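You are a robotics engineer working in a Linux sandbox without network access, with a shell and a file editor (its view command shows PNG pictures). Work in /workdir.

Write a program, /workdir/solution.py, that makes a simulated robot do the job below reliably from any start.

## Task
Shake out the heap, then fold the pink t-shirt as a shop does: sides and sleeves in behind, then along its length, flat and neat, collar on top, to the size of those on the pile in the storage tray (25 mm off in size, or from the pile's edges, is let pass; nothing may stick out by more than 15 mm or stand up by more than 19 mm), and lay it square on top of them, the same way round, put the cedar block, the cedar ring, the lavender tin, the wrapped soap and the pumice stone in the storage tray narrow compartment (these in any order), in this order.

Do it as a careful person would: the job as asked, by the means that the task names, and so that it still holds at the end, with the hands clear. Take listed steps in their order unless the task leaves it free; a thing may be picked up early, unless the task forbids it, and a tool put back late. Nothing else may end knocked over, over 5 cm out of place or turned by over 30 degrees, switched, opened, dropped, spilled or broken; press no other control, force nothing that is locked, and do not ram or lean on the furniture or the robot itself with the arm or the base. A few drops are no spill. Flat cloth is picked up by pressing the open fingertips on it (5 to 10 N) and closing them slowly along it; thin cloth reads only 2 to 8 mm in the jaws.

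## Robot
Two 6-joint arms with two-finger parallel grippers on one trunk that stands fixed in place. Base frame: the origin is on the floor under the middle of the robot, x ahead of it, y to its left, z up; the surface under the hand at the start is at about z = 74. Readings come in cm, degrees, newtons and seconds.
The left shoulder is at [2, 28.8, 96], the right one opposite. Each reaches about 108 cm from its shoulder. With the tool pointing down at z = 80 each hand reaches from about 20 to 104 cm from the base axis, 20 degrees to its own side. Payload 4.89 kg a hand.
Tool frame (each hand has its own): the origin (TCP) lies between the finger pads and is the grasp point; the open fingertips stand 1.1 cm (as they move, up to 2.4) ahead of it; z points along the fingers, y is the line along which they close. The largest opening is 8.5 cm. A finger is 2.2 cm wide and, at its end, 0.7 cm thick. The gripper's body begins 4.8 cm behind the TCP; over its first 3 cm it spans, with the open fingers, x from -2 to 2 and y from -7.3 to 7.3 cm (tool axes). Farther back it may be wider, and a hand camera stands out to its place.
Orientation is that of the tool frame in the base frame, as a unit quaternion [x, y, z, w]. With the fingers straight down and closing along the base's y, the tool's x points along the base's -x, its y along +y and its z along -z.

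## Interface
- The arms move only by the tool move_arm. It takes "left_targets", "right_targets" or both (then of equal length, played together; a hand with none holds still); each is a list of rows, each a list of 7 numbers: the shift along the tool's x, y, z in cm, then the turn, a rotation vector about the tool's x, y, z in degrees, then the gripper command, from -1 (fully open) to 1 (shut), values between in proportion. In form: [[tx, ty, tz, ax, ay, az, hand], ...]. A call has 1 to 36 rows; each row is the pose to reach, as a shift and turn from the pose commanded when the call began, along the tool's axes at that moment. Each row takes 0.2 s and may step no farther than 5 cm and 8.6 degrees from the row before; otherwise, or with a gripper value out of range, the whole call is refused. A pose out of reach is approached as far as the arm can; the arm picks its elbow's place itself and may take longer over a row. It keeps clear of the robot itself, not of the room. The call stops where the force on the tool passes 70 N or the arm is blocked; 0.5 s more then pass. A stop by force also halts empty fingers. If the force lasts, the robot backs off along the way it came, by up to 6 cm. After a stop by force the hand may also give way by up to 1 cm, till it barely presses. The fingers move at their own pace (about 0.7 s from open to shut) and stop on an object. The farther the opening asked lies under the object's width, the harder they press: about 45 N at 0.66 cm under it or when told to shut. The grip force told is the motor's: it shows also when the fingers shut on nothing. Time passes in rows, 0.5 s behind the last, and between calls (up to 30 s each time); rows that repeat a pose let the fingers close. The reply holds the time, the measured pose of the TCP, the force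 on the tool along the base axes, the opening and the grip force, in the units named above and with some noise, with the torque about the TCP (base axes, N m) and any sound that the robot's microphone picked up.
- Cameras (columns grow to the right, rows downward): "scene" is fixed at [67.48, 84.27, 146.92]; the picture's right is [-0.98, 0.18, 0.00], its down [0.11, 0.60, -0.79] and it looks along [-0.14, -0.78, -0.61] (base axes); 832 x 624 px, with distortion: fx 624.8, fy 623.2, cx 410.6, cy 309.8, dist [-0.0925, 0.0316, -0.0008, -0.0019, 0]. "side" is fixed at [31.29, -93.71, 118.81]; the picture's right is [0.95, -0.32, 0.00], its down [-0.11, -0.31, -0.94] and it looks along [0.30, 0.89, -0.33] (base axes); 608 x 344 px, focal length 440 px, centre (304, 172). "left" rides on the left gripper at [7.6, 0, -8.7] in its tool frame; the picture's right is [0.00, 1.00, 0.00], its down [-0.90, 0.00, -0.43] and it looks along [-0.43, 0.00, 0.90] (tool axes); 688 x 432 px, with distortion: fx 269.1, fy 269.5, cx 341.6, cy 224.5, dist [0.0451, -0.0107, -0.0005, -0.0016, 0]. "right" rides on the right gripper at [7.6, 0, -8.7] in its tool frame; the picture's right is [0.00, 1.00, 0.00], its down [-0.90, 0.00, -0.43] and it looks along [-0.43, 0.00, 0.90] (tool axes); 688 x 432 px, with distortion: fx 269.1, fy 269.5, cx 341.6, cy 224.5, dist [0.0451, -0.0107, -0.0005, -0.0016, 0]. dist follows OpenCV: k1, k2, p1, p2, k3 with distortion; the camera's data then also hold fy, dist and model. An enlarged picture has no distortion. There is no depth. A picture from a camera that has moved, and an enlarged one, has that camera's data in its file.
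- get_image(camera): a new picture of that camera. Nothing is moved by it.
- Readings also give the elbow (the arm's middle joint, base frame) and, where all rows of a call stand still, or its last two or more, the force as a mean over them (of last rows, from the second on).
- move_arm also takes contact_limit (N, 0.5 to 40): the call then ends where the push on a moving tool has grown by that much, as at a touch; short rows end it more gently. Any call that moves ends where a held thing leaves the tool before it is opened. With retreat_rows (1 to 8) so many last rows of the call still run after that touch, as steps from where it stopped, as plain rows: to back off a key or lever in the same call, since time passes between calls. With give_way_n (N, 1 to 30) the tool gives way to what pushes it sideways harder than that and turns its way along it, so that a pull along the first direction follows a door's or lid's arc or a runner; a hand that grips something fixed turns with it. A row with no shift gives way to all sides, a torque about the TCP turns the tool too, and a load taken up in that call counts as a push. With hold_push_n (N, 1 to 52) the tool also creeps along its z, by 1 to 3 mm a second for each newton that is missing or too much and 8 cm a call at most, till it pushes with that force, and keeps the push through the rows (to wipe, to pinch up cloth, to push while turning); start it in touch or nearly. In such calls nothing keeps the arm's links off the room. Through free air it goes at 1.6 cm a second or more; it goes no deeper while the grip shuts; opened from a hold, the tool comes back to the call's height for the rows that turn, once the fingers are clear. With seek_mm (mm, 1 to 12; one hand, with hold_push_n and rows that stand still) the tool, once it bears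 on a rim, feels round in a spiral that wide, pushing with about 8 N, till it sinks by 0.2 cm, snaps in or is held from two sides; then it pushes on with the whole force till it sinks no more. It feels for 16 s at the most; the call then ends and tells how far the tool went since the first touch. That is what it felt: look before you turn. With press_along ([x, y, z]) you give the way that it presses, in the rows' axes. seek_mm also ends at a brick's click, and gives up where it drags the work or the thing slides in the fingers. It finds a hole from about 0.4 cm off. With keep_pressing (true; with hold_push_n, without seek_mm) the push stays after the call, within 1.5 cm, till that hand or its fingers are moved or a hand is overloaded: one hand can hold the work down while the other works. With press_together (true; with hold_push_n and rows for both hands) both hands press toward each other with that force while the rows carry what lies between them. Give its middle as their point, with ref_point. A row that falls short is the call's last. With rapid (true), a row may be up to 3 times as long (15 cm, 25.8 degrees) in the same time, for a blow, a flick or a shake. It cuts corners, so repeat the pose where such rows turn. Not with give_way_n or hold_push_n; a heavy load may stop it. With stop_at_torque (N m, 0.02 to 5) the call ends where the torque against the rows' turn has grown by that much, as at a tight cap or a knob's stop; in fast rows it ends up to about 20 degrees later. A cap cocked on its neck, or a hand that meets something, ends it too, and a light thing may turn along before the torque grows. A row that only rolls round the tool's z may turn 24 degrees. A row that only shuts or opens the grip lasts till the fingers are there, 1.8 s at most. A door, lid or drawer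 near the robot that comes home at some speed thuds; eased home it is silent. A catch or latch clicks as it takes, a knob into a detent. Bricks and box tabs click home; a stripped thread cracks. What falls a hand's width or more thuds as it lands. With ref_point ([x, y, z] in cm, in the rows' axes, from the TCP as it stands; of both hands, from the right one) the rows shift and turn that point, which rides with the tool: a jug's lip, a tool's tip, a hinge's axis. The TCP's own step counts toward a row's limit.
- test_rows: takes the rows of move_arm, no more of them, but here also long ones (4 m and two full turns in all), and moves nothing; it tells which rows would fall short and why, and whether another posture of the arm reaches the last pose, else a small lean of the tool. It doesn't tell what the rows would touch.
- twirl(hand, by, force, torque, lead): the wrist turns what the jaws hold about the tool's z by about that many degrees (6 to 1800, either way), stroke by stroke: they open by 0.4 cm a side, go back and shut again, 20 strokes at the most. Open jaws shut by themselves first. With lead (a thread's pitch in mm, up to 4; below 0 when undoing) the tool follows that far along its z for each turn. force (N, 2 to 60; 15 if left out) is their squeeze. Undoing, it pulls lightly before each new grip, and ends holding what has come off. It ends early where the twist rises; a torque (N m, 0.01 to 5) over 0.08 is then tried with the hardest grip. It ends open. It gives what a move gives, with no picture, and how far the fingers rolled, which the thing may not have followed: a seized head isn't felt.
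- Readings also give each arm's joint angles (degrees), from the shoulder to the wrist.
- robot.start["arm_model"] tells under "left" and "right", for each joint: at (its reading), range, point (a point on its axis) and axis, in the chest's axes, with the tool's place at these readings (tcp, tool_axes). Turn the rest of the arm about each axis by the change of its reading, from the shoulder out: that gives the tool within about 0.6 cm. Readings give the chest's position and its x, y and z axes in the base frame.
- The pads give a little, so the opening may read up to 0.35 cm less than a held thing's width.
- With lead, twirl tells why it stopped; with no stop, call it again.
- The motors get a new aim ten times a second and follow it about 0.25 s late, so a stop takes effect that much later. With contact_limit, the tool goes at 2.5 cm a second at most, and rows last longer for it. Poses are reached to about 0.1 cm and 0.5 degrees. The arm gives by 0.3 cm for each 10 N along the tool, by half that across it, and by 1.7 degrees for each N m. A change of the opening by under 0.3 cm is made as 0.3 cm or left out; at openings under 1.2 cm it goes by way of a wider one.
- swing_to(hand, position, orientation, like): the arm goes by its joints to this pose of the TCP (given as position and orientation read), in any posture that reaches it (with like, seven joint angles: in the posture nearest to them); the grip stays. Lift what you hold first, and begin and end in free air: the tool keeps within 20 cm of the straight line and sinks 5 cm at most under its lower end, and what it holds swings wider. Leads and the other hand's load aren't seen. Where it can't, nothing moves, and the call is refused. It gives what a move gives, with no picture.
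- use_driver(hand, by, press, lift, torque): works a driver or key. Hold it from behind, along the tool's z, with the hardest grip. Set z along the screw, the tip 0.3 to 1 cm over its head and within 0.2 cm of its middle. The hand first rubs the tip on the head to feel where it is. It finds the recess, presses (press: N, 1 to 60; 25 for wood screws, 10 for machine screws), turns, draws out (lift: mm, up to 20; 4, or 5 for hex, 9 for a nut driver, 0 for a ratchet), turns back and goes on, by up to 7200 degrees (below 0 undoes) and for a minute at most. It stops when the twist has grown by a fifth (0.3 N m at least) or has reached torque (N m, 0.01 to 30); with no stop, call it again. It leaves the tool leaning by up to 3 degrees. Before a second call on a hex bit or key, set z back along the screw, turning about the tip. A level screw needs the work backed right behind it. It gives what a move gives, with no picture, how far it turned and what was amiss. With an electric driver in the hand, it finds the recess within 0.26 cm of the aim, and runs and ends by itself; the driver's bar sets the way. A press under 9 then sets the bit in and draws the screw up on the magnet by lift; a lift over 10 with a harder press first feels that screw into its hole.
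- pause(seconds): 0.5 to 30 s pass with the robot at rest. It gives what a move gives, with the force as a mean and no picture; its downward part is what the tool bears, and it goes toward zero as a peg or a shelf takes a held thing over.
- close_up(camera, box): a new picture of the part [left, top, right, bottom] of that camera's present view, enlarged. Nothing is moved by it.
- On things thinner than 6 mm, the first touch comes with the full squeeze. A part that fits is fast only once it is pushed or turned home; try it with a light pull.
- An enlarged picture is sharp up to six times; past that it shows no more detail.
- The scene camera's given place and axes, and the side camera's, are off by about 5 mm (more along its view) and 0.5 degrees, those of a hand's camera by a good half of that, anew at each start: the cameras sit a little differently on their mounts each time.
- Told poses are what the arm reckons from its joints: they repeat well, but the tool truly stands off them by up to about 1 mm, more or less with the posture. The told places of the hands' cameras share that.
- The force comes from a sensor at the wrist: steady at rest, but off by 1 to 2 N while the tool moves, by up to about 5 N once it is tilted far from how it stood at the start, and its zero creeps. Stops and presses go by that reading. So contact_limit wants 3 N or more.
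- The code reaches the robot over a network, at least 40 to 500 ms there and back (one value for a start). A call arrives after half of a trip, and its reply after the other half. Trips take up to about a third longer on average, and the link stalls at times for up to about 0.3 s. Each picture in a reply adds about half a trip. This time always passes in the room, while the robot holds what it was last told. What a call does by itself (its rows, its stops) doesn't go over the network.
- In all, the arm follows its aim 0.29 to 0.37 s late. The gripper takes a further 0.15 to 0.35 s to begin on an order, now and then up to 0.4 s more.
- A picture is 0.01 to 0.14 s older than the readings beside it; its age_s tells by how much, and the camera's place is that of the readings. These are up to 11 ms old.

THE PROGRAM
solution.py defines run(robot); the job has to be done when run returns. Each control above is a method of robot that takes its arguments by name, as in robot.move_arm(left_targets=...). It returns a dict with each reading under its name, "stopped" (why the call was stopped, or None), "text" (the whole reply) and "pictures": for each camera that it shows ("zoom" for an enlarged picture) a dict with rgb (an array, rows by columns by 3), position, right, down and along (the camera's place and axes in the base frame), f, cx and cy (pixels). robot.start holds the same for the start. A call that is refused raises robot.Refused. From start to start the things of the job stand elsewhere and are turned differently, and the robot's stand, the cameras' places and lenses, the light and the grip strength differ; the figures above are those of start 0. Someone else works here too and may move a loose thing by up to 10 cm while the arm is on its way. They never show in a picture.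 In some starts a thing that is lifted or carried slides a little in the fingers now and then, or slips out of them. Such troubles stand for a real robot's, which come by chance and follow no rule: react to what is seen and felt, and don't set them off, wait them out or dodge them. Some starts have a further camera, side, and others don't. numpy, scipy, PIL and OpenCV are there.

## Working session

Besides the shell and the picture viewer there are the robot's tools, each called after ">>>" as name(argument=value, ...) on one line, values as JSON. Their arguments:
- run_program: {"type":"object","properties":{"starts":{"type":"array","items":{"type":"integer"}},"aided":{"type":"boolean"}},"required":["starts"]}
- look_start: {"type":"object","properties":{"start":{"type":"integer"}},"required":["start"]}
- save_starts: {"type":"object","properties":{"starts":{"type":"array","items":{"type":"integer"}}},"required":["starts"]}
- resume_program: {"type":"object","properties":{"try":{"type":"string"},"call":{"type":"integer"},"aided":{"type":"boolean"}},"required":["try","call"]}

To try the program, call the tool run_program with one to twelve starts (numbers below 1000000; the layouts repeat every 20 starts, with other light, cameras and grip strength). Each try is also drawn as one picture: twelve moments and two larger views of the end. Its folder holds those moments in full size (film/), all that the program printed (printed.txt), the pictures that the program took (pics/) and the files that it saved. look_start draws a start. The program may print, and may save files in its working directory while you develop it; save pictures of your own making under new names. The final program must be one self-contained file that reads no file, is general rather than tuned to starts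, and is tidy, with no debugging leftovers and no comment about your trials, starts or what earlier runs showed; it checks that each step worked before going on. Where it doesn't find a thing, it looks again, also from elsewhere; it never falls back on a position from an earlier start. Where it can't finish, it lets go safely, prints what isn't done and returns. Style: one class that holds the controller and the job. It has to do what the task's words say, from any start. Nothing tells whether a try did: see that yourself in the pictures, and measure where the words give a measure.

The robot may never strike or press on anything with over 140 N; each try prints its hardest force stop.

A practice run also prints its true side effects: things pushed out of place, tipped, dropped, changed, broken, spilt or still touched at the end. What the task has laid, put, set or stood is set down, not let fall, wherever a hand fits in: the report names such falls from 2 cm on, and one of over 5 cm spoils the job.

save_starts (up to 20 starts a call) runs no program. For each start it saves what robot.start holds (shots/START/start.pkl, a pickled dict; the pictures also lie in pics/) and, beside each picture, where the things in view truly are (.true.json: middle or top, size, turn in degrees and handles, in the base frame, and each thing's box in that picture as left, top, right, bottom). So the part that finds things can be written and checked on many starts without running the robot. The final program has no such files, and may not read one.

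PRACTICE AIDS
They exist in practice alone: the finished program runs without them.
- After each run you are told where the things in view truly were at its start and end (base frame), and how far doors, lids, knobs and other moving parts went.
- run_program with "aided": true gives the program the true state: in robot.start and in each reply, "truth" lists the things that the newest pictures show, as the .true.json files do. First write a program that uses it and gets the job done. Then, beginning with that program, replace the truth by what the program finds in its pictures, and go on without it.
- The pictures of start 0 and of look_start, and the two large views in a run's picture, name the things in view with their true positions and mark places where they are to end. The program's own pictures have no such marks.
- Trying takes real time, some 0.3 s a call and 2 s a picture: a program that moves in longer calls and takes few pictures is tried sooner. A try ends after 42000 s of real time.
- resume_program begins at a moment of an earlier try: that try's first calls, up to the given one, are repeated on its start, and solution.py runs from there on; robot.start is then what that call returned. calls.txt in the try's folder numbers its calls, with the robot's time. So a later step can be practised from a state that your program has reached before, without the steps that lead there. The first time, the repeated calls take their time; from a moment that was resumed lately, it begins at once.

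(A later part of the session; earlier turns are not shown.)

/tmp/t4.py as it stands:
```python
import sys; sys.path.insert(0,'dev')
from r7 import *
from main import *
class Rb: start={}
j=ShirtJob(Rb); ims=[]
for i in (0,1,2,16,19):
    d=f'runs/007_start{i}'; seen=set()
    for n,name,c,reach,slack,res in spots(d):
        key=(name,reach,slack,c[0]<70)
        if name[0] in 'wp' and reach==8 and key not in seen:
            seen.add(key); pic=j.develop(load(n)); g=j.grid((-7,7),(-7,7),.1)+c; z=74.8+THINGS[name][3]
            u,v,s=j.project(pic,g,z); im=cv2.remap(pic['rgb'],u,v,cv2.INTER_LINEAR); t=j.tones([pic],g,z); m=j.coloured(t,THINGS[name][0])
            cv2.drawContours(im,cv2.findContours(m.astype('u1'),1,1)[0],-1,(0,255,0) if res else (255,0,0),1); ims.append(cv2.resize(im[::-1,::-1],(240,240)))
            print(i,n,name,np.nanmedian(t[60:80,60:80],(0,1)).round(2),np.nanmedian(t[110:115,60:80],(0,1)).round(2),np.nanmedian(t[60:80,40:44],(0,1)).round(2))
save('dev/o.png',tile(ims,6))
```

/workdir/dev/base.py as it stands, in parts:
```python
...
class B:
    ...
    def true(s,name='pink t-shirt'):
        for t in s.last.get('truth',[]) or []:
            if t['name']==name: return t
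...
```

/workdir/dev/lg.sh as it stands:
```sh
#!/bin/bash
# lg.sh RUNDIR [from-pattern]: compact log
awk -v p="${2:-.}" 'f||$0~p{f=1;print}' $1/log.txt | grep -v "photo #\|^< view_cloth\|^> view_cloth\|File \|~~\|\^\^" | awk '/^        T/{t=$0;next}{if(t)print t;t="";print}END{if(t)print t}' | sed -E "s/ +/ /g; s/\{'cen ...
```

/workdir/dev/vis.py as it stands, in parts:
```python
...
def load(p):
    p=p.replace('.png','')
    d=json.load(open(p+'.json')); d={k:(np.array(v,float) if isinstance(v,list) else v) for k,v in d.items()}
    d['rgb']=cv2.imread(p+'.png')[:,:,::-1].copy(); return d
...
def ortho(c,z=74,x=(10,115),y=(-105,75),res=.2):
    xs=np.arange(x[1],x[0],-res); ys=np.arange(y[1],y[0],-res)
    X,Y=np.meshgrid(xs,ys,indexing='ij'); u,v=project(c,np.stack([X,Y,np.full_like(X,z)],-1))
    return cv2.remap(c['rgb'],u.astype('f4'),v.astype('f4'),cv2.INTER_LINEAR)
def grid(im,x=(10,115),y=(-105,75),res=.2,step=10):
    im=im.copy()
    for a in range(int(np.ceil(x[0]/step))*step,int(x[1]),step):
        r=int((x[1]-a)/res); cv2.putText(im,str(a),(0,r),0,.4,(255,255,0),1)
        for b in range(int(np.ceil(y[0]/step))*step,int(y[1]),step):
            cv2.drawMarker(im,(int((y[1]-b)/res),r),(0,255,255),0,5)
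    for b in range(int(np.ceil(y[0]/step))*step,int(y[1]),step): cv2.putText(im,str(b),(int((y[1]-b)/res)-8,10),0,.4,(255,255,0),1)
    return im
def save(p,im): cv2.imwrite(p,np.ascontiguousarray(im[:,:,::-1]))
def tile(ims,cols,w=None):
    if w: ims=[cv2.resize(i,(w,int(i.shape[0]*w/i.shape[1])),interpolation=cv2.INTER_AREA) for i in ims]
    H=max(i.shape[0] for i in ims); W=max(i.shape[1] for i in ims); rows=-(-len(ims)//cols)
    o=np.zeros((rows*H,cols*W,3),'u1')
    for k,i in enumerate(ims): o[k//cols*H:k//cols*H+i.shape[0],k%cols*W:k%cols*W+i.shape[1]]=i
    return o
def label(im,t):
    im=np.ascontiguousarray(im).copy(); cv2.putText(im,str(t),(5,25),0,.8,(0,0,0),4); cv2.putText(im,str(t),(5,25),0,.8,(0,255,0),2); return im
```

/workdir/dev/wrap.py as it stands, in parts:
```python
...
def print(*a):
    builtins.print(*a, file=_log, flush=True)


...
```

View /workdir/dev/o.png

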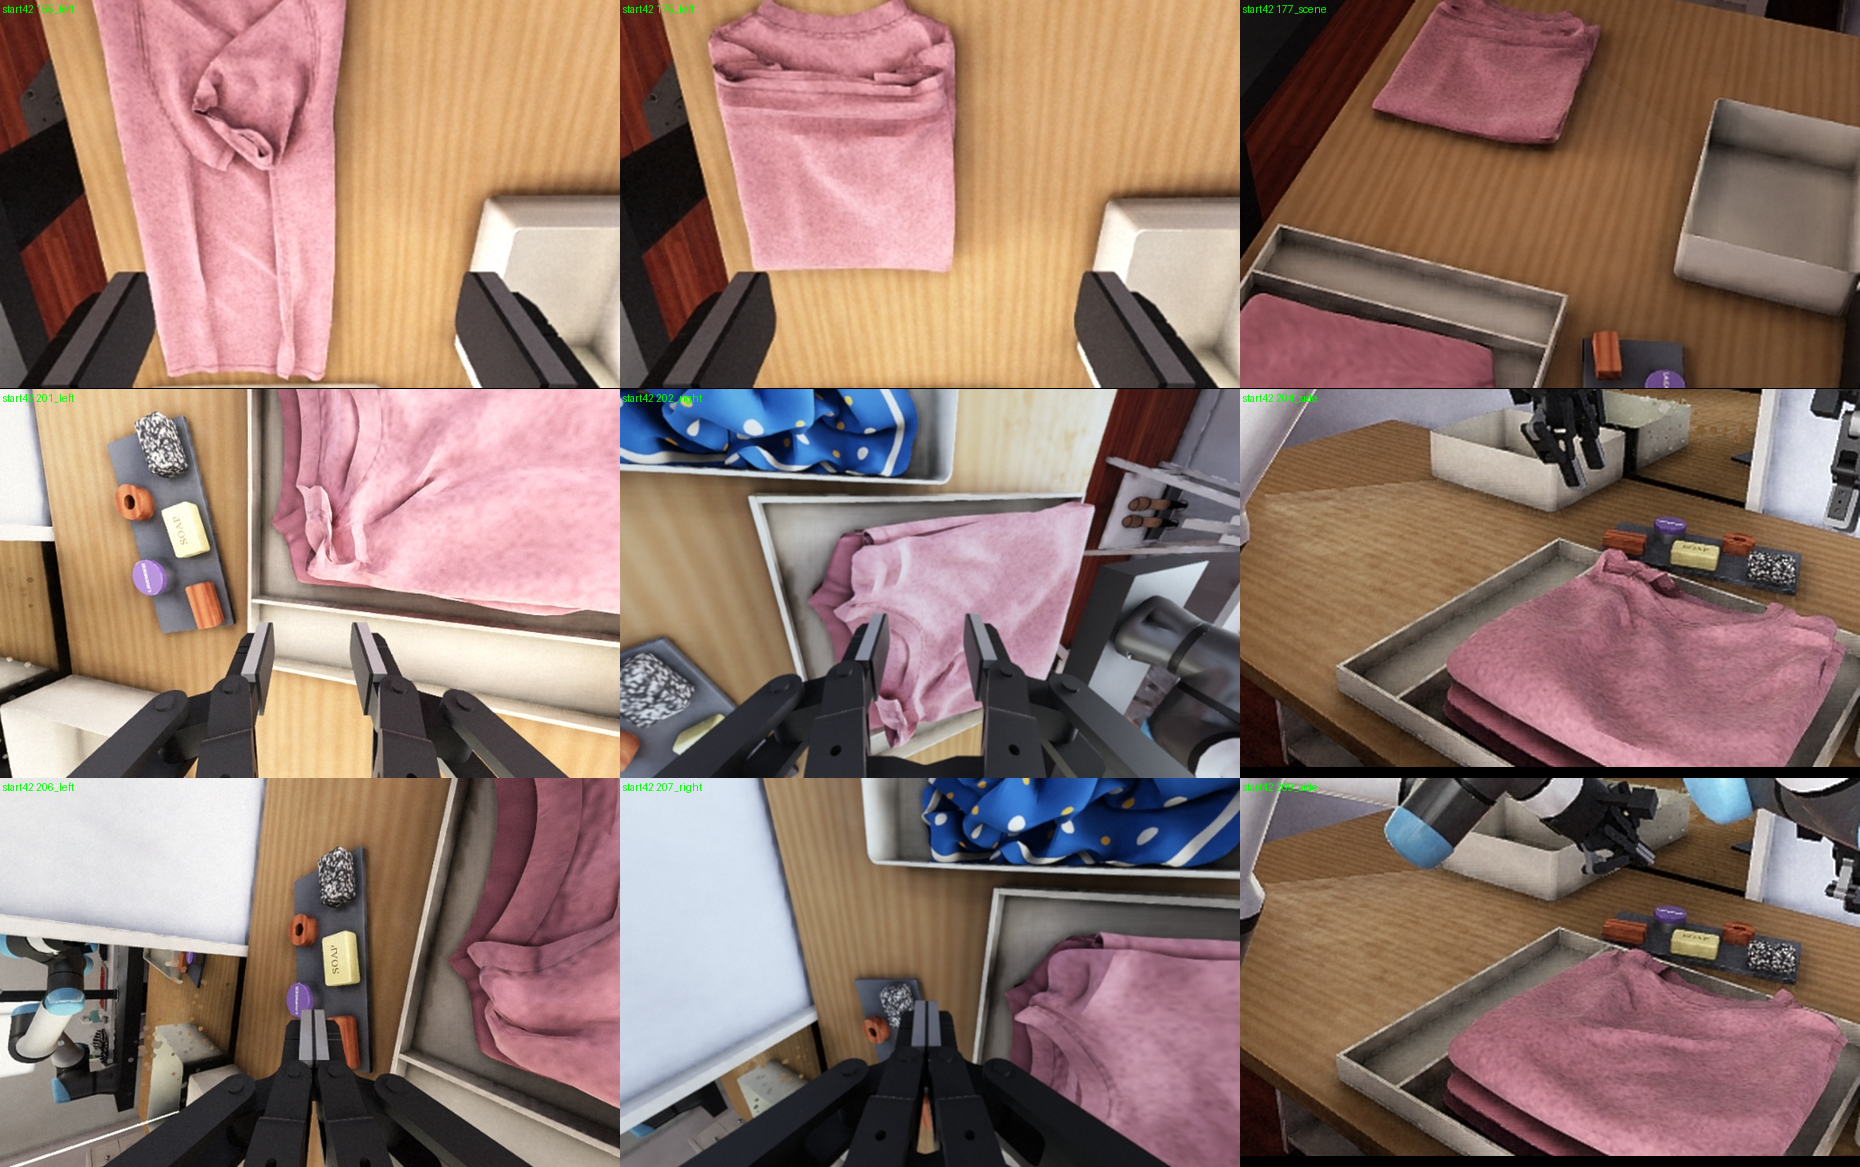

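```bash
cd /workdir; dev/lg.sh runs/015_start42 "> fold_hem" | awk '/> spot_thing/{exit}{print}' | grep  "^ T\|^>" | cut -c1-130; grep -m1 -n "        T" runs/015_start42/log.txt; python3 - <<'E'
import json,glob
f=sorted(glob.glob('/workdir/shots/2/pics/*true.json'))
d=json.load(open(f[0]))
for t in (d if isinstance(d,list) else d.get('things',d)):
    if 'shirt' in t['name'] or 'pile' in t['name'] or 'tray' in t['name']: print(t)
E
ls runs/015_start42 runs/015_start42/film; cat runs/015_start42/printed.txt | tail -20 | cut -c1-1500
```

```text
> fold_hem ([49.5 12.0 90.3] [69.6 28.8] <(352, 390)> <(352, 390, 2)>) 
> end_of ([49.5 12.0 90.3] <(30989, 2)> -1) 
> end_of ([49.5 12.0 90.3] <(30989, 2)> 1) 
> pinch ({left:[60.8 -20.9 74.2 0.3 -12.0 4.1] right:[38.5 -21.1 74.2 0.3 -0.0 4.1]} 5.0 0.5 {left:[60.8 -18.9 74.2 0.3 -12.1 10.3
 T ([56.1 -21.7 75.2] [43.7 -20.5 74.7] [54.5 31.4 75.2] [47.4 28.5 75.9] [50.7 44.2 74.2]) top_z: 78.9, lies_open: 0.54}
 T ([56.5 -21.3 75.2] [43.6 -20.1 74.9] [54.6 31.4 75.2] [47.4 28.5 75.9] [50.7 44.2 74.2]) top_z: 78.9, lies_open: 0.54}
 T ([56.6 -21.2 75.9] [43.2 -20.1 75.7] [54.6 31.4 75.2] [47.4 28.5 75.9] [50.7 44.2 74.2]) top_z: 78.9, lies_open: 0.53}
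 T ([56.6 -21.2 75.9] [43.4 -21.0 74.7] [54.6 31.4 75.2] [47.4 28.5 75.9] [50.7 44.2 74.2]) top_z: 78.9, lies_open: 0.54}
 T ([56.6 -21.3 75.9] [43.3 -21.0 75.5] [54.6 31.4 75.2] [47.4 28.4 75.9] [50.5 44.1 74.2]) top_z: 78.9, lies_open: 0.53}
 T ([56.6 -21.3 75.9] [43.0 -20.7 75.8] [54.5 31.2 75.3] [47.3 28.1 75.9] [50.2 43.9 74.2]) top_z: 78.9, lies_open: 0.53}
 T ([57.0 13.5 94.2] [42.8 9.5 93.5] [53.7 23.3 75.3] [46.6 20.1 75.8] [49.2 35.9 74.2]) top_z: 95.3, lies_open: 0.33}
 T ([56.6 30.7 76.0] [41.1 27.7 77.7] [53.8 24.4 74.7] [46.1 21.3 75.5] [49.0 36.6 74.2]) top_z: 79.1, lies_open: 0.3}
> release ({left:1 right:-1} 3.0) 
 T ([56.6 30.8 75.4] [40.7 31.3 76.4] [53.8 24.3 74.8] [46.1 21.2 75.6] [49.0 36.6 74.2]) top_z: 78.3, lies_open: 0.3}
> measure_fold ([49.5 12.3 90.0] <(17079, 2)>) 
> find_tray () 
> measure_fold ([52.8 -51.3 1.3] <(24356, 2)>) 
> lay_on_pile ([48.3 20.1 91.0] [37.0 30.2] <(352, 390)> <(352, 390, 2)>) 
> end_of ([48.3 20.1 91.0] <(17079, 2)> 1) 
> pinch ({left:[59.8 33.7 74.4 1.0 -11.9 -4.6] right:[36.4 33.3 74.4 1.0 0.1 -4.6]} 8.0 0.8 {left:[59.8 30.2 74.4 1.0 -11.8 -11.5]
 T ([56.7 30.8 75.3] [40.7 31.4 76.3] [53.8 24.3 74.8] [46.1 21.2 75.6] [49.0 36.6 74.2]) top_z: 78.3, lies_open: 0.3}
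 T ([56.3 30.1 75.2] [40.5 30.1 76.5] [53.7 24.2 74.8] [46.0 21.2 75.6] [48.8 32.8 76.0]) top_z: 78.3, lies_open: 0.26}
 T ([56.3 29.8 75.3] [40.5 29.7 76.7] [53.6 24.2 74.9] [46.0 21.2 75.6] [48.8 32.3 76.1]) top_z: 78.3, lies_open: 0.26}
 T ([56.1 30.5 75.3] [40.4 29.7 76.6] [53.6 24.4 75.0] [46.0 21.2 75.6] [47.8 33.6 74.7]) top_z: 78.3, lies_open: 0.27}
 T ([56.0 29.9 75.3] [40.5 29.7 76.6] [53.6 24.2 75.0] [46.0 21.2 75.6] [48.4 32.5 76.1]) top_z: 78.3, lies_open: 0.26}
 T ([56.0 29.6 75.4] [40.5 29.7 76.6] [53.6 24.2 75.0] [46.0 21.2 75.6] [48.5 32.2 76.0]) top_z: 78.3, lies_open: 0.26}
 T ([56.0 30.3 75.4] [40.5 29.7 76.6] [53.7 24.4 75.0] [46.0 21.2 75.6] [47.7 33.7 74.6]) top_z: 78.3, lies_open: 0.27}
 T ([55.8 29.7 75.4] [40.4 29.7 76.6] [53.6 24.2 75.1] [46.0 21.2 75.6] [48.2 32.9 75.9]) top_z: 78.3, lies_open: 0.26}
 T ([55.8 29.6 75.4] [40.4 29.7 76.6] [53.7 24.2 75.0] [46.0 21.2 75.6] [48.2 32.8 76.0]) top_z: 78.3, lies_open: 0.26}
 T ([35.8 -44.8 108.7] [35.7 -60.2 110.8] [35.0 -48.1 100.1] [35.5 -53.6 96.7] [33.2 -52.1 112.1]) top_z: 112.9, lies_open: 0.07}
 T ([62.6 -44.3 80.1] [64.2 -59.1 80.8] [53.8 -47.6 79.4] [50.2 -52.8 79.5] [61.4 -51.1 83.1]) top_z: 84.3, lies_open: 0.25}
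> release ({left:1 right:-1} 4.0) 
 T ([62.7 -44.2 79.5] [64.8 -58.9 79.1] [53.8 -47.6 79.4] [50.2 -52.8 79.6] [66.9 -50.5 78.6]) top_z: 83.5, lies_open: 0.27}
> smooth_collar ([34.5 -52.5 181.9] 37.0 12.0 2.3) 
 T ([62.7 -44.2 79.5] [64.8 -58.8 79.1] [53.8 -47.6 79.4] [50.2 -52.8 79.5] [67.0 -50.6 78.6]) top_z: 83.5, lies_open: 0.27}
> smooth_collar ([34.5 -52.5 181.9] 37.0 12.7 1.3 -10) 
 T ([62.7 -44.2 79.5] [65.0 -58.7 79.1] [56.9 -47.9 80.2] [51.0 -52.9 79.6] [67.6 -49.9 79.0]) top_z: 85.9, lies_open: 0.25}
> find_tray () 
> measure_fold ([53.0 -51.9 1.9] <(27868, 2)>) 
> stow (cedar block -14.8 False) 
3:        T ([63.7 -1.0 74.3] [53.3 -3.6 74.2] [62.4 10.8 75.2] [61.2 -7.7 74.1] [43.4 1.4 74.4]) {'centre': [54.3, -1.8, 78.4], 'top_z': 88.4, 'lies_open': 0.12}
{'name': 'pink t-shirt', 'centre': [54.3, -1.8, 78.4], 'corners': [[48.0, -9.3, 80.1], [63.3, -8.8, 74.3], [60.9, 12.7, 74.7], [43.5, 5.4, 75.0]], 'top_z': 88.4, 'own_corners': [[63.7, -1.0, 74.3], [53.3, -3.6, 74.2], [62.4, 10.8, 75.2], [61.2, -7.7, 74.1]], 'lies_open': 0.12, 'neck': [43.4, 1.4, 74.4], 'box': [169, 35, 394, 232]}
{'name': 'storage tray narrow compartment', 'top': [52.7, -29.9, 74.5], 'size': [7.8, 39.8], 'yaw': -90.0}
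{'name': 'folded pink t-shirt', 'centre': [52.8, -51.2, 77.4], 'size': [28.6, 37.2, 2.0], 'yaw': -89.0, 'tilt': 0, 'foot_top_z': [76.5, 78.4], 'box': [-25, 128, 32, 256]}
{'name': 'storage tray', 'centre': [52.9, -46.9, 75.5], 'size': [43.0, 41.0, 3.0], 'yaw': -90.0, 'tilt': 0, 'foot_top_z': [74.0, 77.0], 'box': [-25, -7, 151, 273]}
{'name': 'folded pink t-shirt', 'centre': [53.6, -50.9, 75.4], 'size': [28.6, 37.2, 2.0], 'yaw': -90.0, 'tilt': 0, 'foot_top_z': [74.1, 76.7], 'box': [-25, 84, 46, 249]}
runs/015_start42:
calls.txt
film
film.png
log.txt
pics
printed.txt
solution.py

runs/015_start42/film:
00_0s.png
01_65s.png
02_113s.png
03_170s.png
04_227s.png
05_279s.png
06_315s.png
07_349s.png
08_366s.png
09_386s.png
10_481s.png
11_556s.png
shirt True
missing []
clock 556 real 12168
```

```bash
cd /workdir; cat dev/rel.py; python3 - <<'E'
import sys; sys.path.insert(0,'/workdir/dev')
from vis import *
ims=[]
for d,a,b,c,e,x,y in (('015_start42','144_left','145_right','155_left','156_right',(30,90),(5,55)),('015_start56','128_left','129_right','139_left','140_right',(25,85),(20,70))):
    for p in (a,c,e):
        ims.append(label(grid(ortho(load(f'runs/{d}/pics/{p}.png'),75.5,x,y,.09),x,y,.09),d[4:]+p))
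save('dev/o.png',tile(ims,3))
E
```

```text
"""python3 dev/rel.py picA picB x0 x1 y0 y1 z0 z1 : stereo relief -> dev/o.png"""
import sys; sys.path.insert(0,'/workdir/dev')
from vis import *
import main
def relief(a,b,x,y,z,cell=.15,win=8):
    J=main.ShirtJob.__new__(main.ShirtJob); P=[J.develop(load(p)) for p in (a,b)]
    pts=J.grid(x,y,cell); H,S=J.relief(P,pts,np.arange(z[0],z[1],.15),win)
    H=H[::-1,::-1]; S=S[::-1,::-1]
    im=cv2.applyColorMap(np.clip((H-z[0])/(z[1]-z[0])*255,0,255).astype('u1'),cv2.COLORMAP_TURBO)[:,:,::-1].copy(); im[S<.45]=0
    bar=cv2.applyColorMap(np.linspace(255,0,im.shape[0]).astype('u1')[:,None].repeat(34,1),cv2.COLORMAP_TURBO)[:,:,::-1].copy()
    for t in range(int(z[0])+1,int(z[1])+1): cv2.putText(bar,str(t),(3,int((z[1]-t)/(z[1]-z[0])*im.shape[0])+4),0,.5,(0,0,0),2)
    return np.hstack([grid(im,x,y,cell),bar]),H,S
if __name__=='__main__':
    a,b=sys.argv[1:3]; v=list(map(float,sys.argv[3:9]))
    save('/workdir/dev/o.png',relief(a,b,v[0:2],v[2:4],v[4:6],.1)[0])
```

View /workdir/dev/o.png

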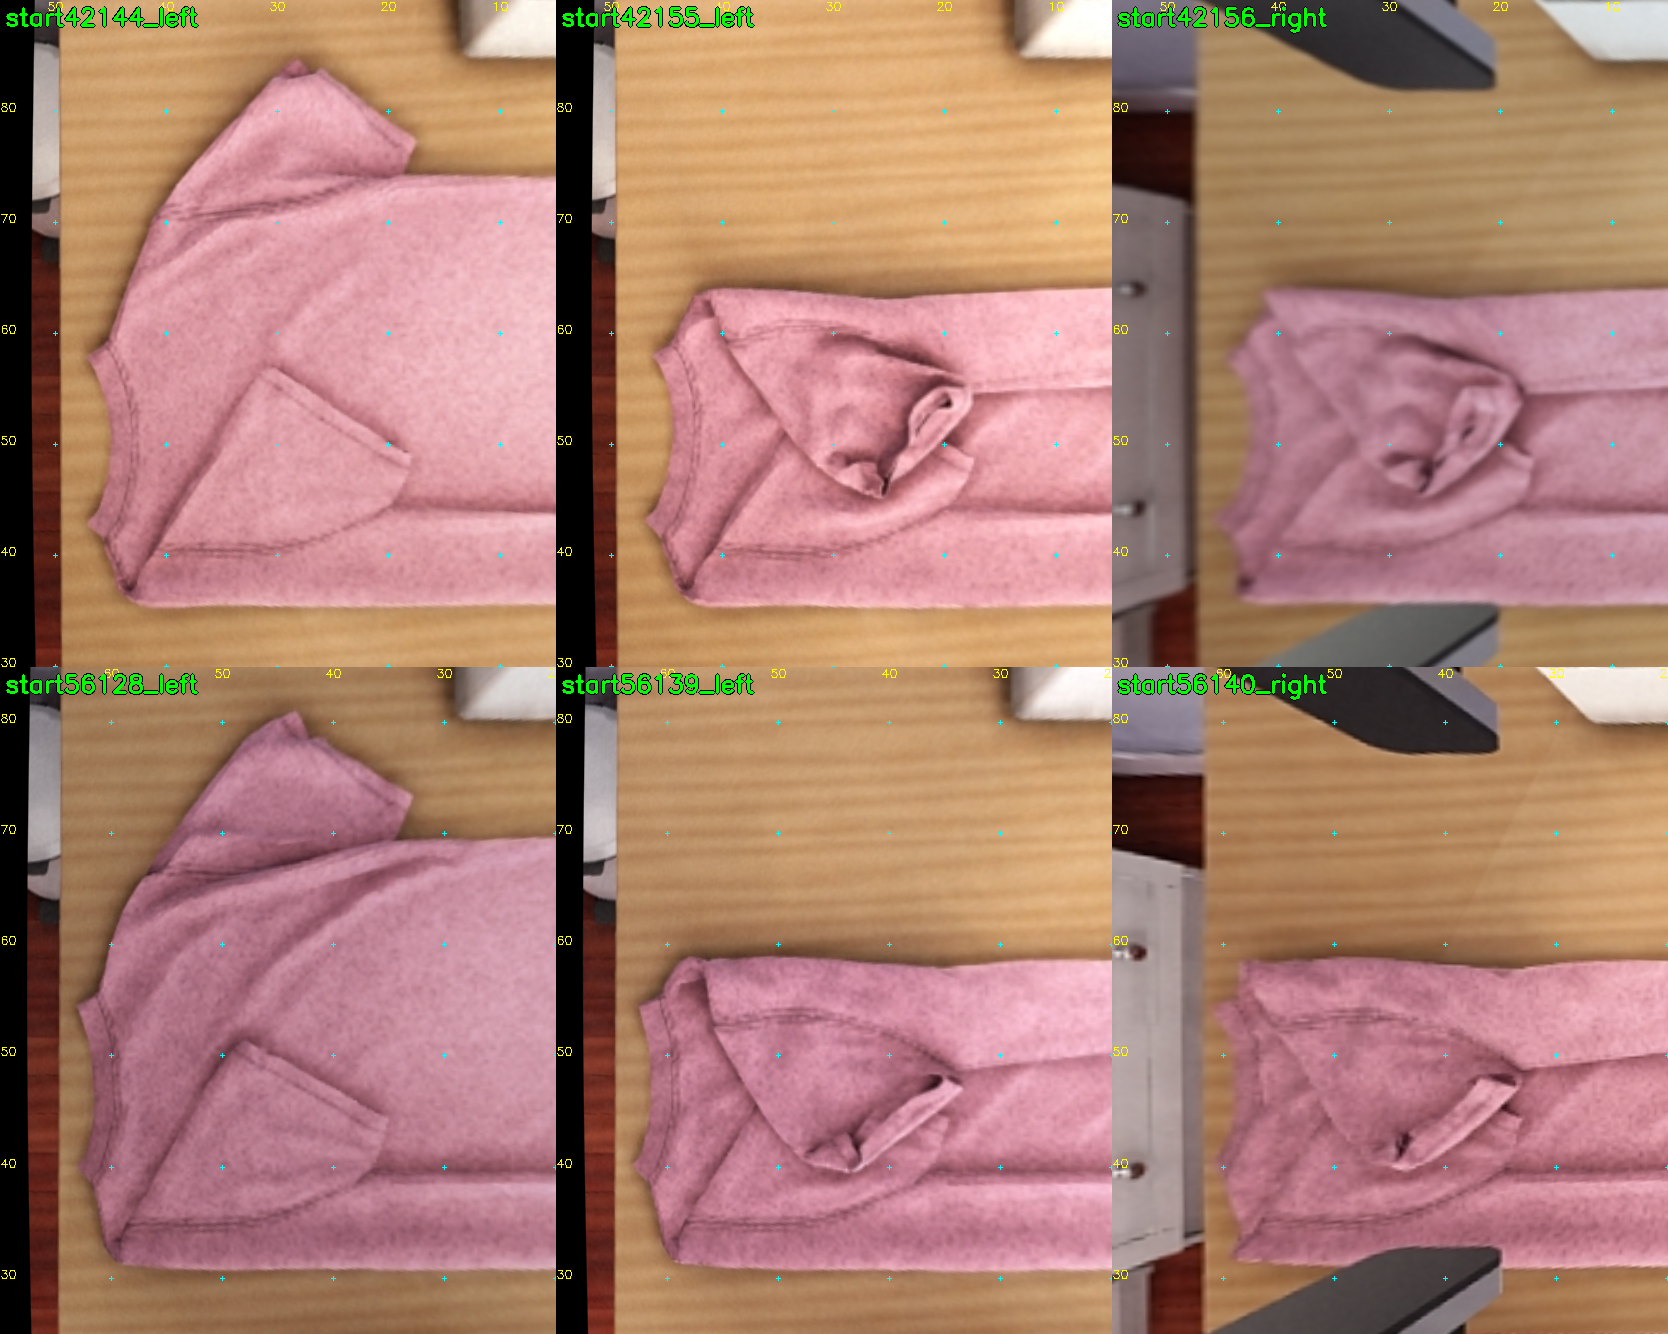

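```bash
cd /workdir; cat dev/t4.py; python3 dev/views.py runs/015_start41 runs/015_start42:1,2,3 runs/015_start49:1,2,3 runs/015_start55:1,2 runs/015_start59:1,2 runs/015_start56:1,2; dev/lg.sh runs/015_start41 "> match_diagonal" | grep -v "^ T" | tail -42 | cut -c1-200
```

```text
from cases import *
import time
for name,J,pics,T in cases(sys.argv[1:] or sorted(glob.glob('runs/009_*')+glob.glob('runs/014_*'))):
    mask,points=J.cloth_in(pics.values())
    if mask is None or mask.sum()/16<1400 or T is None: continue
    ms=[]; f=J.fit_part
    def fp(*a):
        o=f(*a); ms.append(round(o[1],2)); return o
    J.fit_part=fp; t=time.time()
    fl=J.match_flat(mask,points); d=J.match_diagonal(mask,points); del J.fit_part
    s=''
    if fl: s+='FLAT nape err %s hem %.1f yaw %.0f neck %.3f'%((J.to_world(fl[0],main.NAPE)-T[4][:2]).round(1),fl[1],fl[0][2],J.neckline(fl[0],pics['left']))
    if d is not None: s+=' DIAG nape err %s yaw %.0f'%((J.to_world(d,main.NAPE)-T[4][:2]).round(1),d[2])
    cloth=points[mask]; across=np.linalg.eigh(np.cov(cloth.T))[1][:,0]; spot,_=J.tip_of(cloth,np.abs((cloth-cloth.mean(0))@across))
    print(name.ljust(10),mask.sum()//16,[float(m) for m in ms],s,'tip->HHSS',np.linalg.norm(T[:4,:2]-spot,axis=1).round().astype(int),'%.1fs'%(time.time()-t))
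 area 1908.625
> grab_tip (<(350, 367)> <(350, 367, 2)>) 
 5334s c159.1 #78 n5 | r [48.0 -20.2 116.0 89.8 0.2 0.2] F[-0.2 -0.1 0.1] w8.5 g0 
> pinch_tip (left [40.8 16.2] [0.1 -1.0]) 
> pinch ({left:[40.8 16.2 74.0 -86.5 0.0 0.0]} 6.0) 
 5372s c162.3 #79 n11 | l [40.9 16.2 73.9 -86.3 0.1 0.1] F[-0.4 0.3 1.0] w6.05 g0 
 5545s c166.1 #80 n13 {hold_push_n:9} | l [40.9 16.2 74.3 -86.2 0.6 0.0] F[2.8 0.7 7.8] w1.29 g3 
 5687s c167.9 #81 n1 | l [40.9 16.2 74.3 -86.2 0.4 0.1] F[1.3 1.3 7.8] w0.53 g42 
< grab_tip left 
> take_lowest (left) 
 5870s c171.9 #82 n15 | l [44.3 -0.9 151.7 -89.8 27.7 -19.9] F[-0.7 1.6 -2.2] w0.53 g41 | r [48.1 -20.3 116.0 89.8 0.1 0.1] F[-0.3 -0.2 0.3] w8.5 g0 
 6046s c177.2 #84 n18 | l [44.5 62.0 118.0 -90.3 0.4 -0.2] e0.5 F[0.2 0.0 -1.9] w0.53 g42 | r [43.6 25.5 110.8 90.3 -0.2 -0.0] F[0.1 -0.4 0.4] w8.5 g0 
folding the shirt: there is no room to pinch the shirt
> let_go () 
 6290s c184.5 #87 n25 | l [47.0 24.8 83.9 -89.8 -0.2 0.2] F[-0.1 0.5 1.2] w0.53 g42 | r [48.1 -20.2 116.0 89.8 -0.2 0.0] F[-0.1 -0.4 0.1] w8.5 g0 
> release ((left) 8.5) 
 6443s c187.2 #88 n4 | l [46.9 24.8 92.0 -89.8 -0.0 0.2] F[-0.4 0.4 -0.9] w8.5 g0 
 6480s c189.1 #89 n5 | l [49.1 44.2 116.7 -89.8 -0.2 -0.3] F[0.3 0.3 0.2] w8.5 g0 | r [48.9 5.3 116.8 89.8 -0.2 -0.1] F[-0.2 0.0 0.0] w8.5 g0 
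> match_flat (<(350, 367)> <(350, 367, 2)>) 
< fit_part ([56.1 -28.4 96.7] 2.6) 
 area 400.6875
> match_diagonal (<(350, 367)> <(350, 367, 2)>) 
< fit_part ([103.0 32.6 162.1] 1.7) 
< fit_part ([97.6 51.0 -130.3] 1.9) 
 area 400.6875
> grab_heap ([48.7 26.9]) 
 6494s c193.3 #93 n5 | l [48.1 69.7 116.1 -90.4 0.0 0.0] F[-0.5 0.4 0.3] w8.5 g0 | r [42.8 27.6 110.5 90.2 5.1 -3.0] F[0.4 -0.1 0.5] w8.5 g0 
 6499s c195.2 #95 n2 | l [48.0 69.8 116.0 -89.8 0.0 0.0] F[0.1 0.5 -0.3] w8.5 g0 | r [50.5 26.4 111.1 90.0 9.2 1.2] F[-0.1 0.1 0.4] w8.5 g0 
> heap_top ((pic pic) [48.7 26.9]) 
< heap_top ([47.2 25.6] 87.0) 
 6626s c200.2 #97 n7 | r [47.1 25.6 82.6 90.0 -0.3 0.0] F[-0.1 -0.4 0.5] w0.45 g42 
< grab_heap right 
> take_lowest (right) {bunched:True}
Traceback (most recent call last):
<run_path>.Enough: take_lowest
```

View /workdir/dev/o.png

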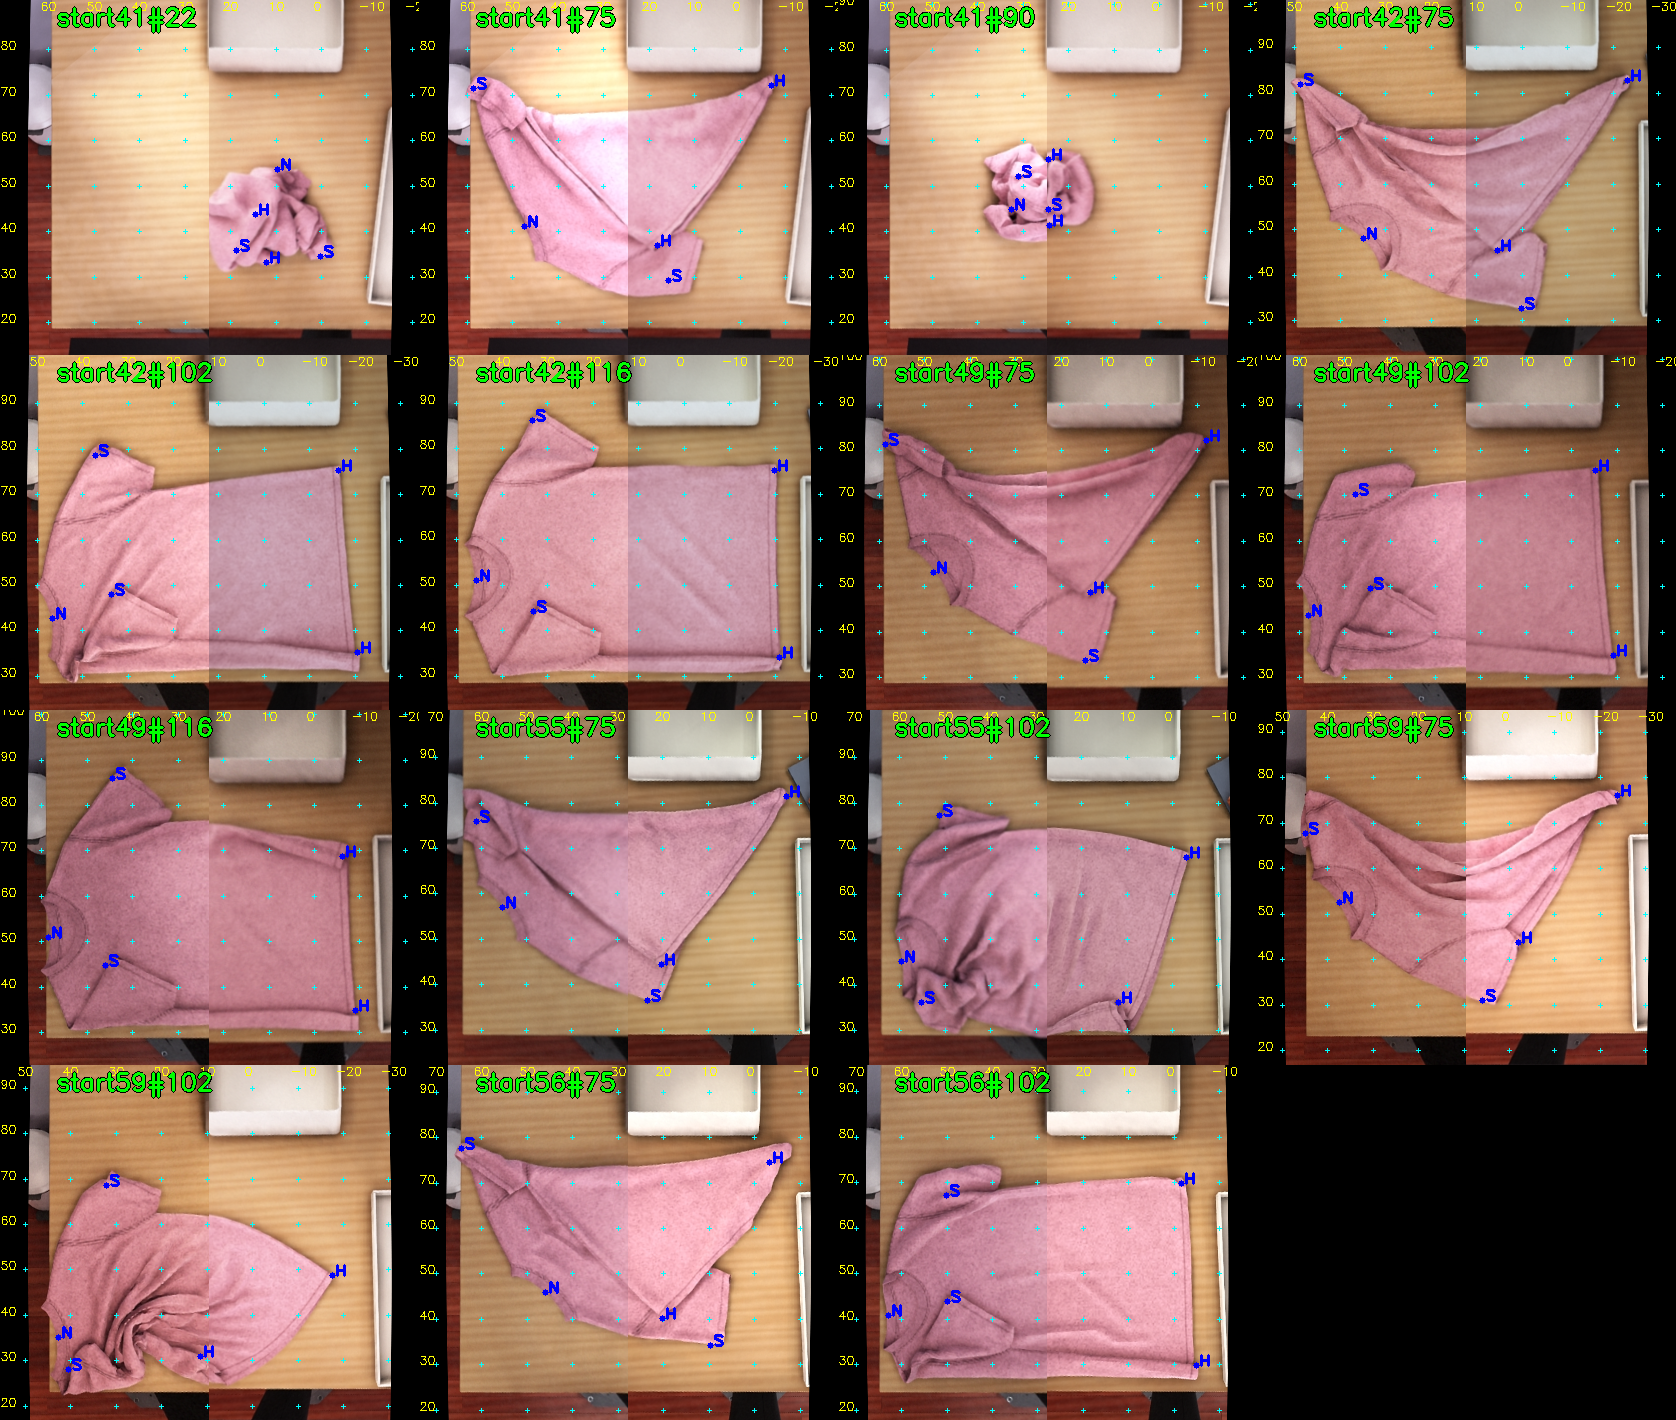

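```bash
cd /workdir; cat dev/cases.py; cat dev/vis.py; ls runs/015_start41/pics | grep png | tr '\n' ' '; grep -n "^[0-9.]* [0-9.]* [0-9.]* \[" runs/015_start41/log.txt | head -2; grep "< read_tub" runs/015_start41/log.txt; grep -A3 "c177.2" runs/015_start41/log.txt | cut -c1-250
```

```text
"""all view_cloth pairs of given runs as (name, job, pictures, truth)"""
import sys,re,glob,pickle; sys.path.insert(0,'/workdir/dev')
from views import *
import main
def job(d):
    J=main.ShirtJob.__new__(main.ShirtJob); J.holding=set(); J.tub=None
    for l in open(d+'/log.txt'):
        m=re.match(r'([\d.]+) ([\d.]+) ([\d.]+) \[(.*?)\] \[(.*?)\] \[(.*?)\]',l)
        if m:
            J.near,J.far,J.left_edge=map(float,m.groups()[:3]); J.pile,J.pile_size,J.tray=(np.array(g.split(),float) for g in m.groups()[3:])
            J.tub=np.array([J.far-12.1,J.middle-14,180.]); return J
def cases(dirs):
    for d in dirs:
        J=job(d) or job('runs/009_'+d.split('_')[-1]); P=photos(d)
        for k in range(len(P)-1):
            if P[k][0]=='view_cloth' and 'left' in P[k][1] and P[k+1][0]=='view_cloth':
                pics={h:dict(J.develop({a:b for a,b in load(P[k+i][1]).items() if not isinstance(b,str)}),shut=False) for i,h in enumerate(('left','right'))}
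                yield d.split('/')[-1].replace('_start','s')[1:]+P[k][3],J,pics,P[k+1][2]
def shirt_view(J,pic,place,l=(44,72),w=(-30,30),res=.15):
    G=J.grid(l,w,res)[::-1,::-1]; u,v,_=J.project(pic,J.to_world(place,G),74.4)
    return cv2.remap(pic['rgb'],u,v,cv2.INTER_LINEAR)
import json, numpy as np, cv2
def load(p):
    p=p.replace('.png','')
    d=json.load(open(p+'.json')); d={k:(np.array(v,float) if isinstance(v,list) else v) for k,v in d.items()}
    d['rgb']=cv2.imread(p+'.png')[:,:,::-1].copy(); return d
def project(c,P):
    D=np.asarray(P,float)-c['position']; z=D@c['along']; zz=np.where(z>1e-3,z,1e-3); x=D@c['right']/zz; y=D@c['down']/zz
    ok=(z>1)&(x*x+y*y<2.6)
    if 'dist' in c and c['dist'] is not None:
        k1,k2,p1,p2,k3=c['dist']; r=x*x+y*y; s=1+r*(k1+r*(k2+r*k3))
        x,y=x*s+2*p1*x*y+p2*(r+2*x*x),y*s+p1*(r+2*y*y)+2*p2*x*y
    u=c['cx']+c['f']*x; v=c['cy']+c.get('fy',c['f'])*y
    return np.where(ok,u,-1e4),np.where(ok,v,-1e4)
def ortho(c,z=74,x=(10,115),y=(-105,75),res=.2):
    xs=np.arange(x[1],x[0],-res); ys=np.arange(y[1],y[0],-res)
    X,Y=np.meshgrid(xs,ys,indexing='ij'); u,v=project(c,np.stack([X,Y,np.full_like(X,z)],-1))
    return cv2.remap(c['rgb'],u.astype('f4'),v.astype('f4'),cv2.INTER_LINEAR)
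def grid(im,x=(10,115),y=(-105,75),res=.2,step=10):
    im=im.copy()
    for a in range(int(np.ceil(x[0]/step))*step,int(x[1]),step):
        r=int((x[1]-a)/res); cv2.putText(im,str(a),(0,r),0,.4,(255,255,0),1)
        for b in range(int(np.ceil(y[0]/step))*step,int(y[1]),step):
            cv2.drawMarker(im,(int((y[1]-b)/res),r),(0,255,255),0,5)
    for b in range(int(np.ceil(y[0]/step))*step,int(y[1]),step): cv2.putText(im,str(b),(int((y[1]-b)/res)-8,10),0,.4,(255,255,0),1)
    return im
def save(p,im): cv2.imwrite(p,np.ascontiguousarray(im[:,:,::-1]))
def tile(ims,cols,w=None):
    if w: ims=[cv2.resize(i,(w,int(i.shape[0]*w/i.shape[1])),interpolation=cv2.INTER_AREA) for i in ims]
    H=max(i.shape[0] for i in ims); W=max(i.shape[1] for i in ims); rows=-(-len(ims)//cols)
    o=np.zeros((rows*H,cols*W,3),'u1')
    for k,i in enumerate(ims): o[k//cols*H:k//cols*H+i.shape[0],k%cols*W:k%cols*W+i.shape[1]]=i
    return o
def label(im,t):
    im=np.ascontiguousarray(im).copy(); cv2.putText(im,str(t),(5,25),0,.8,(0,0,0),4); cv2.putText(im,str(t),(5,25),0,.8,(0,255,0),2); return im
000_left.png 000_right.png 000_scene.png 000_side.png 002_left.png 003_right.png 006_left.png 007_right.png 009_right.png 012_left.png 014_left.png 025_left.png 028_left.png 029_right.png 030_scene.png 032_right.png 035_right.png 039_scene.png 042_scene.png 043_left.png 045_scene.png 047_scene.png 050_scene.png 052_scene.png 054_scene.png 056_scene.png 057_right.png 059_scene.png 061_scene.png 063_scene.png 065_scene.png 067_scene.png 069_scene.png 070_left.png 072_scene.png 074_scene.png 076_scene.png 078_scene.png 080_scene.png 083_scene.png 086_left.png 087_right.png 088_scene.png 095_scene.png 097_scene.png 098_right.png 103_left.png 104_right.png 105_scene.png 107_right.png 109_right.png 14:19.0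 98.5 59.5 [43.1 -37.8 -6.1] [36.5 27.8] [44.0 -33.8 -6.7]
< read_tub True [61.8 39.2 68.1]
< read_tub True [61.7 39.1 68.2]
< read_tub True [86.2 11.1 -0.8]
   6046s c177.2 #84 n18   | l [44.5 62.0 118.0 -90.3 0.4 -0.2] e0.5 F[0.2 0.0 -1.9] w0.53 g42 | r [43.6 25.5 110.8 90.3 -0.2 -0.0] e0.4 F[0.1 -0.4 0.4] w8.5 g0 
        T ([42.9 63.3 119.3] [53.7 61.4 81.1] [41.3 59.4 103.8] [48.1 73.8 66.1] [39.4 69.2 90.2]) {'centre': [45.0, 63.8, 97.1], 'top_z': 121.0, 'lies_open': 0.09}
        T ([42.8 63.4 119.3] [52.5 62.1 80.9] [40.7 58.9 104.1] [47.8 71.7 65.7] [38.1 69.3 90.3]) {'centre': [44.6, 63.2, 97.1], 'top_z': 121.0, 'lies_open': 0.08}
        T ([42.9 63.4 119.3] [52.9 62.3 81.0] [40.8 59.3 103.9] [50.2 72.8 66.1] [41.5 70.6 90.3]) {'centre': [45.3, 63.7, 97.1], 'top_z': 121.0, 'lies_open': 0.09}
```

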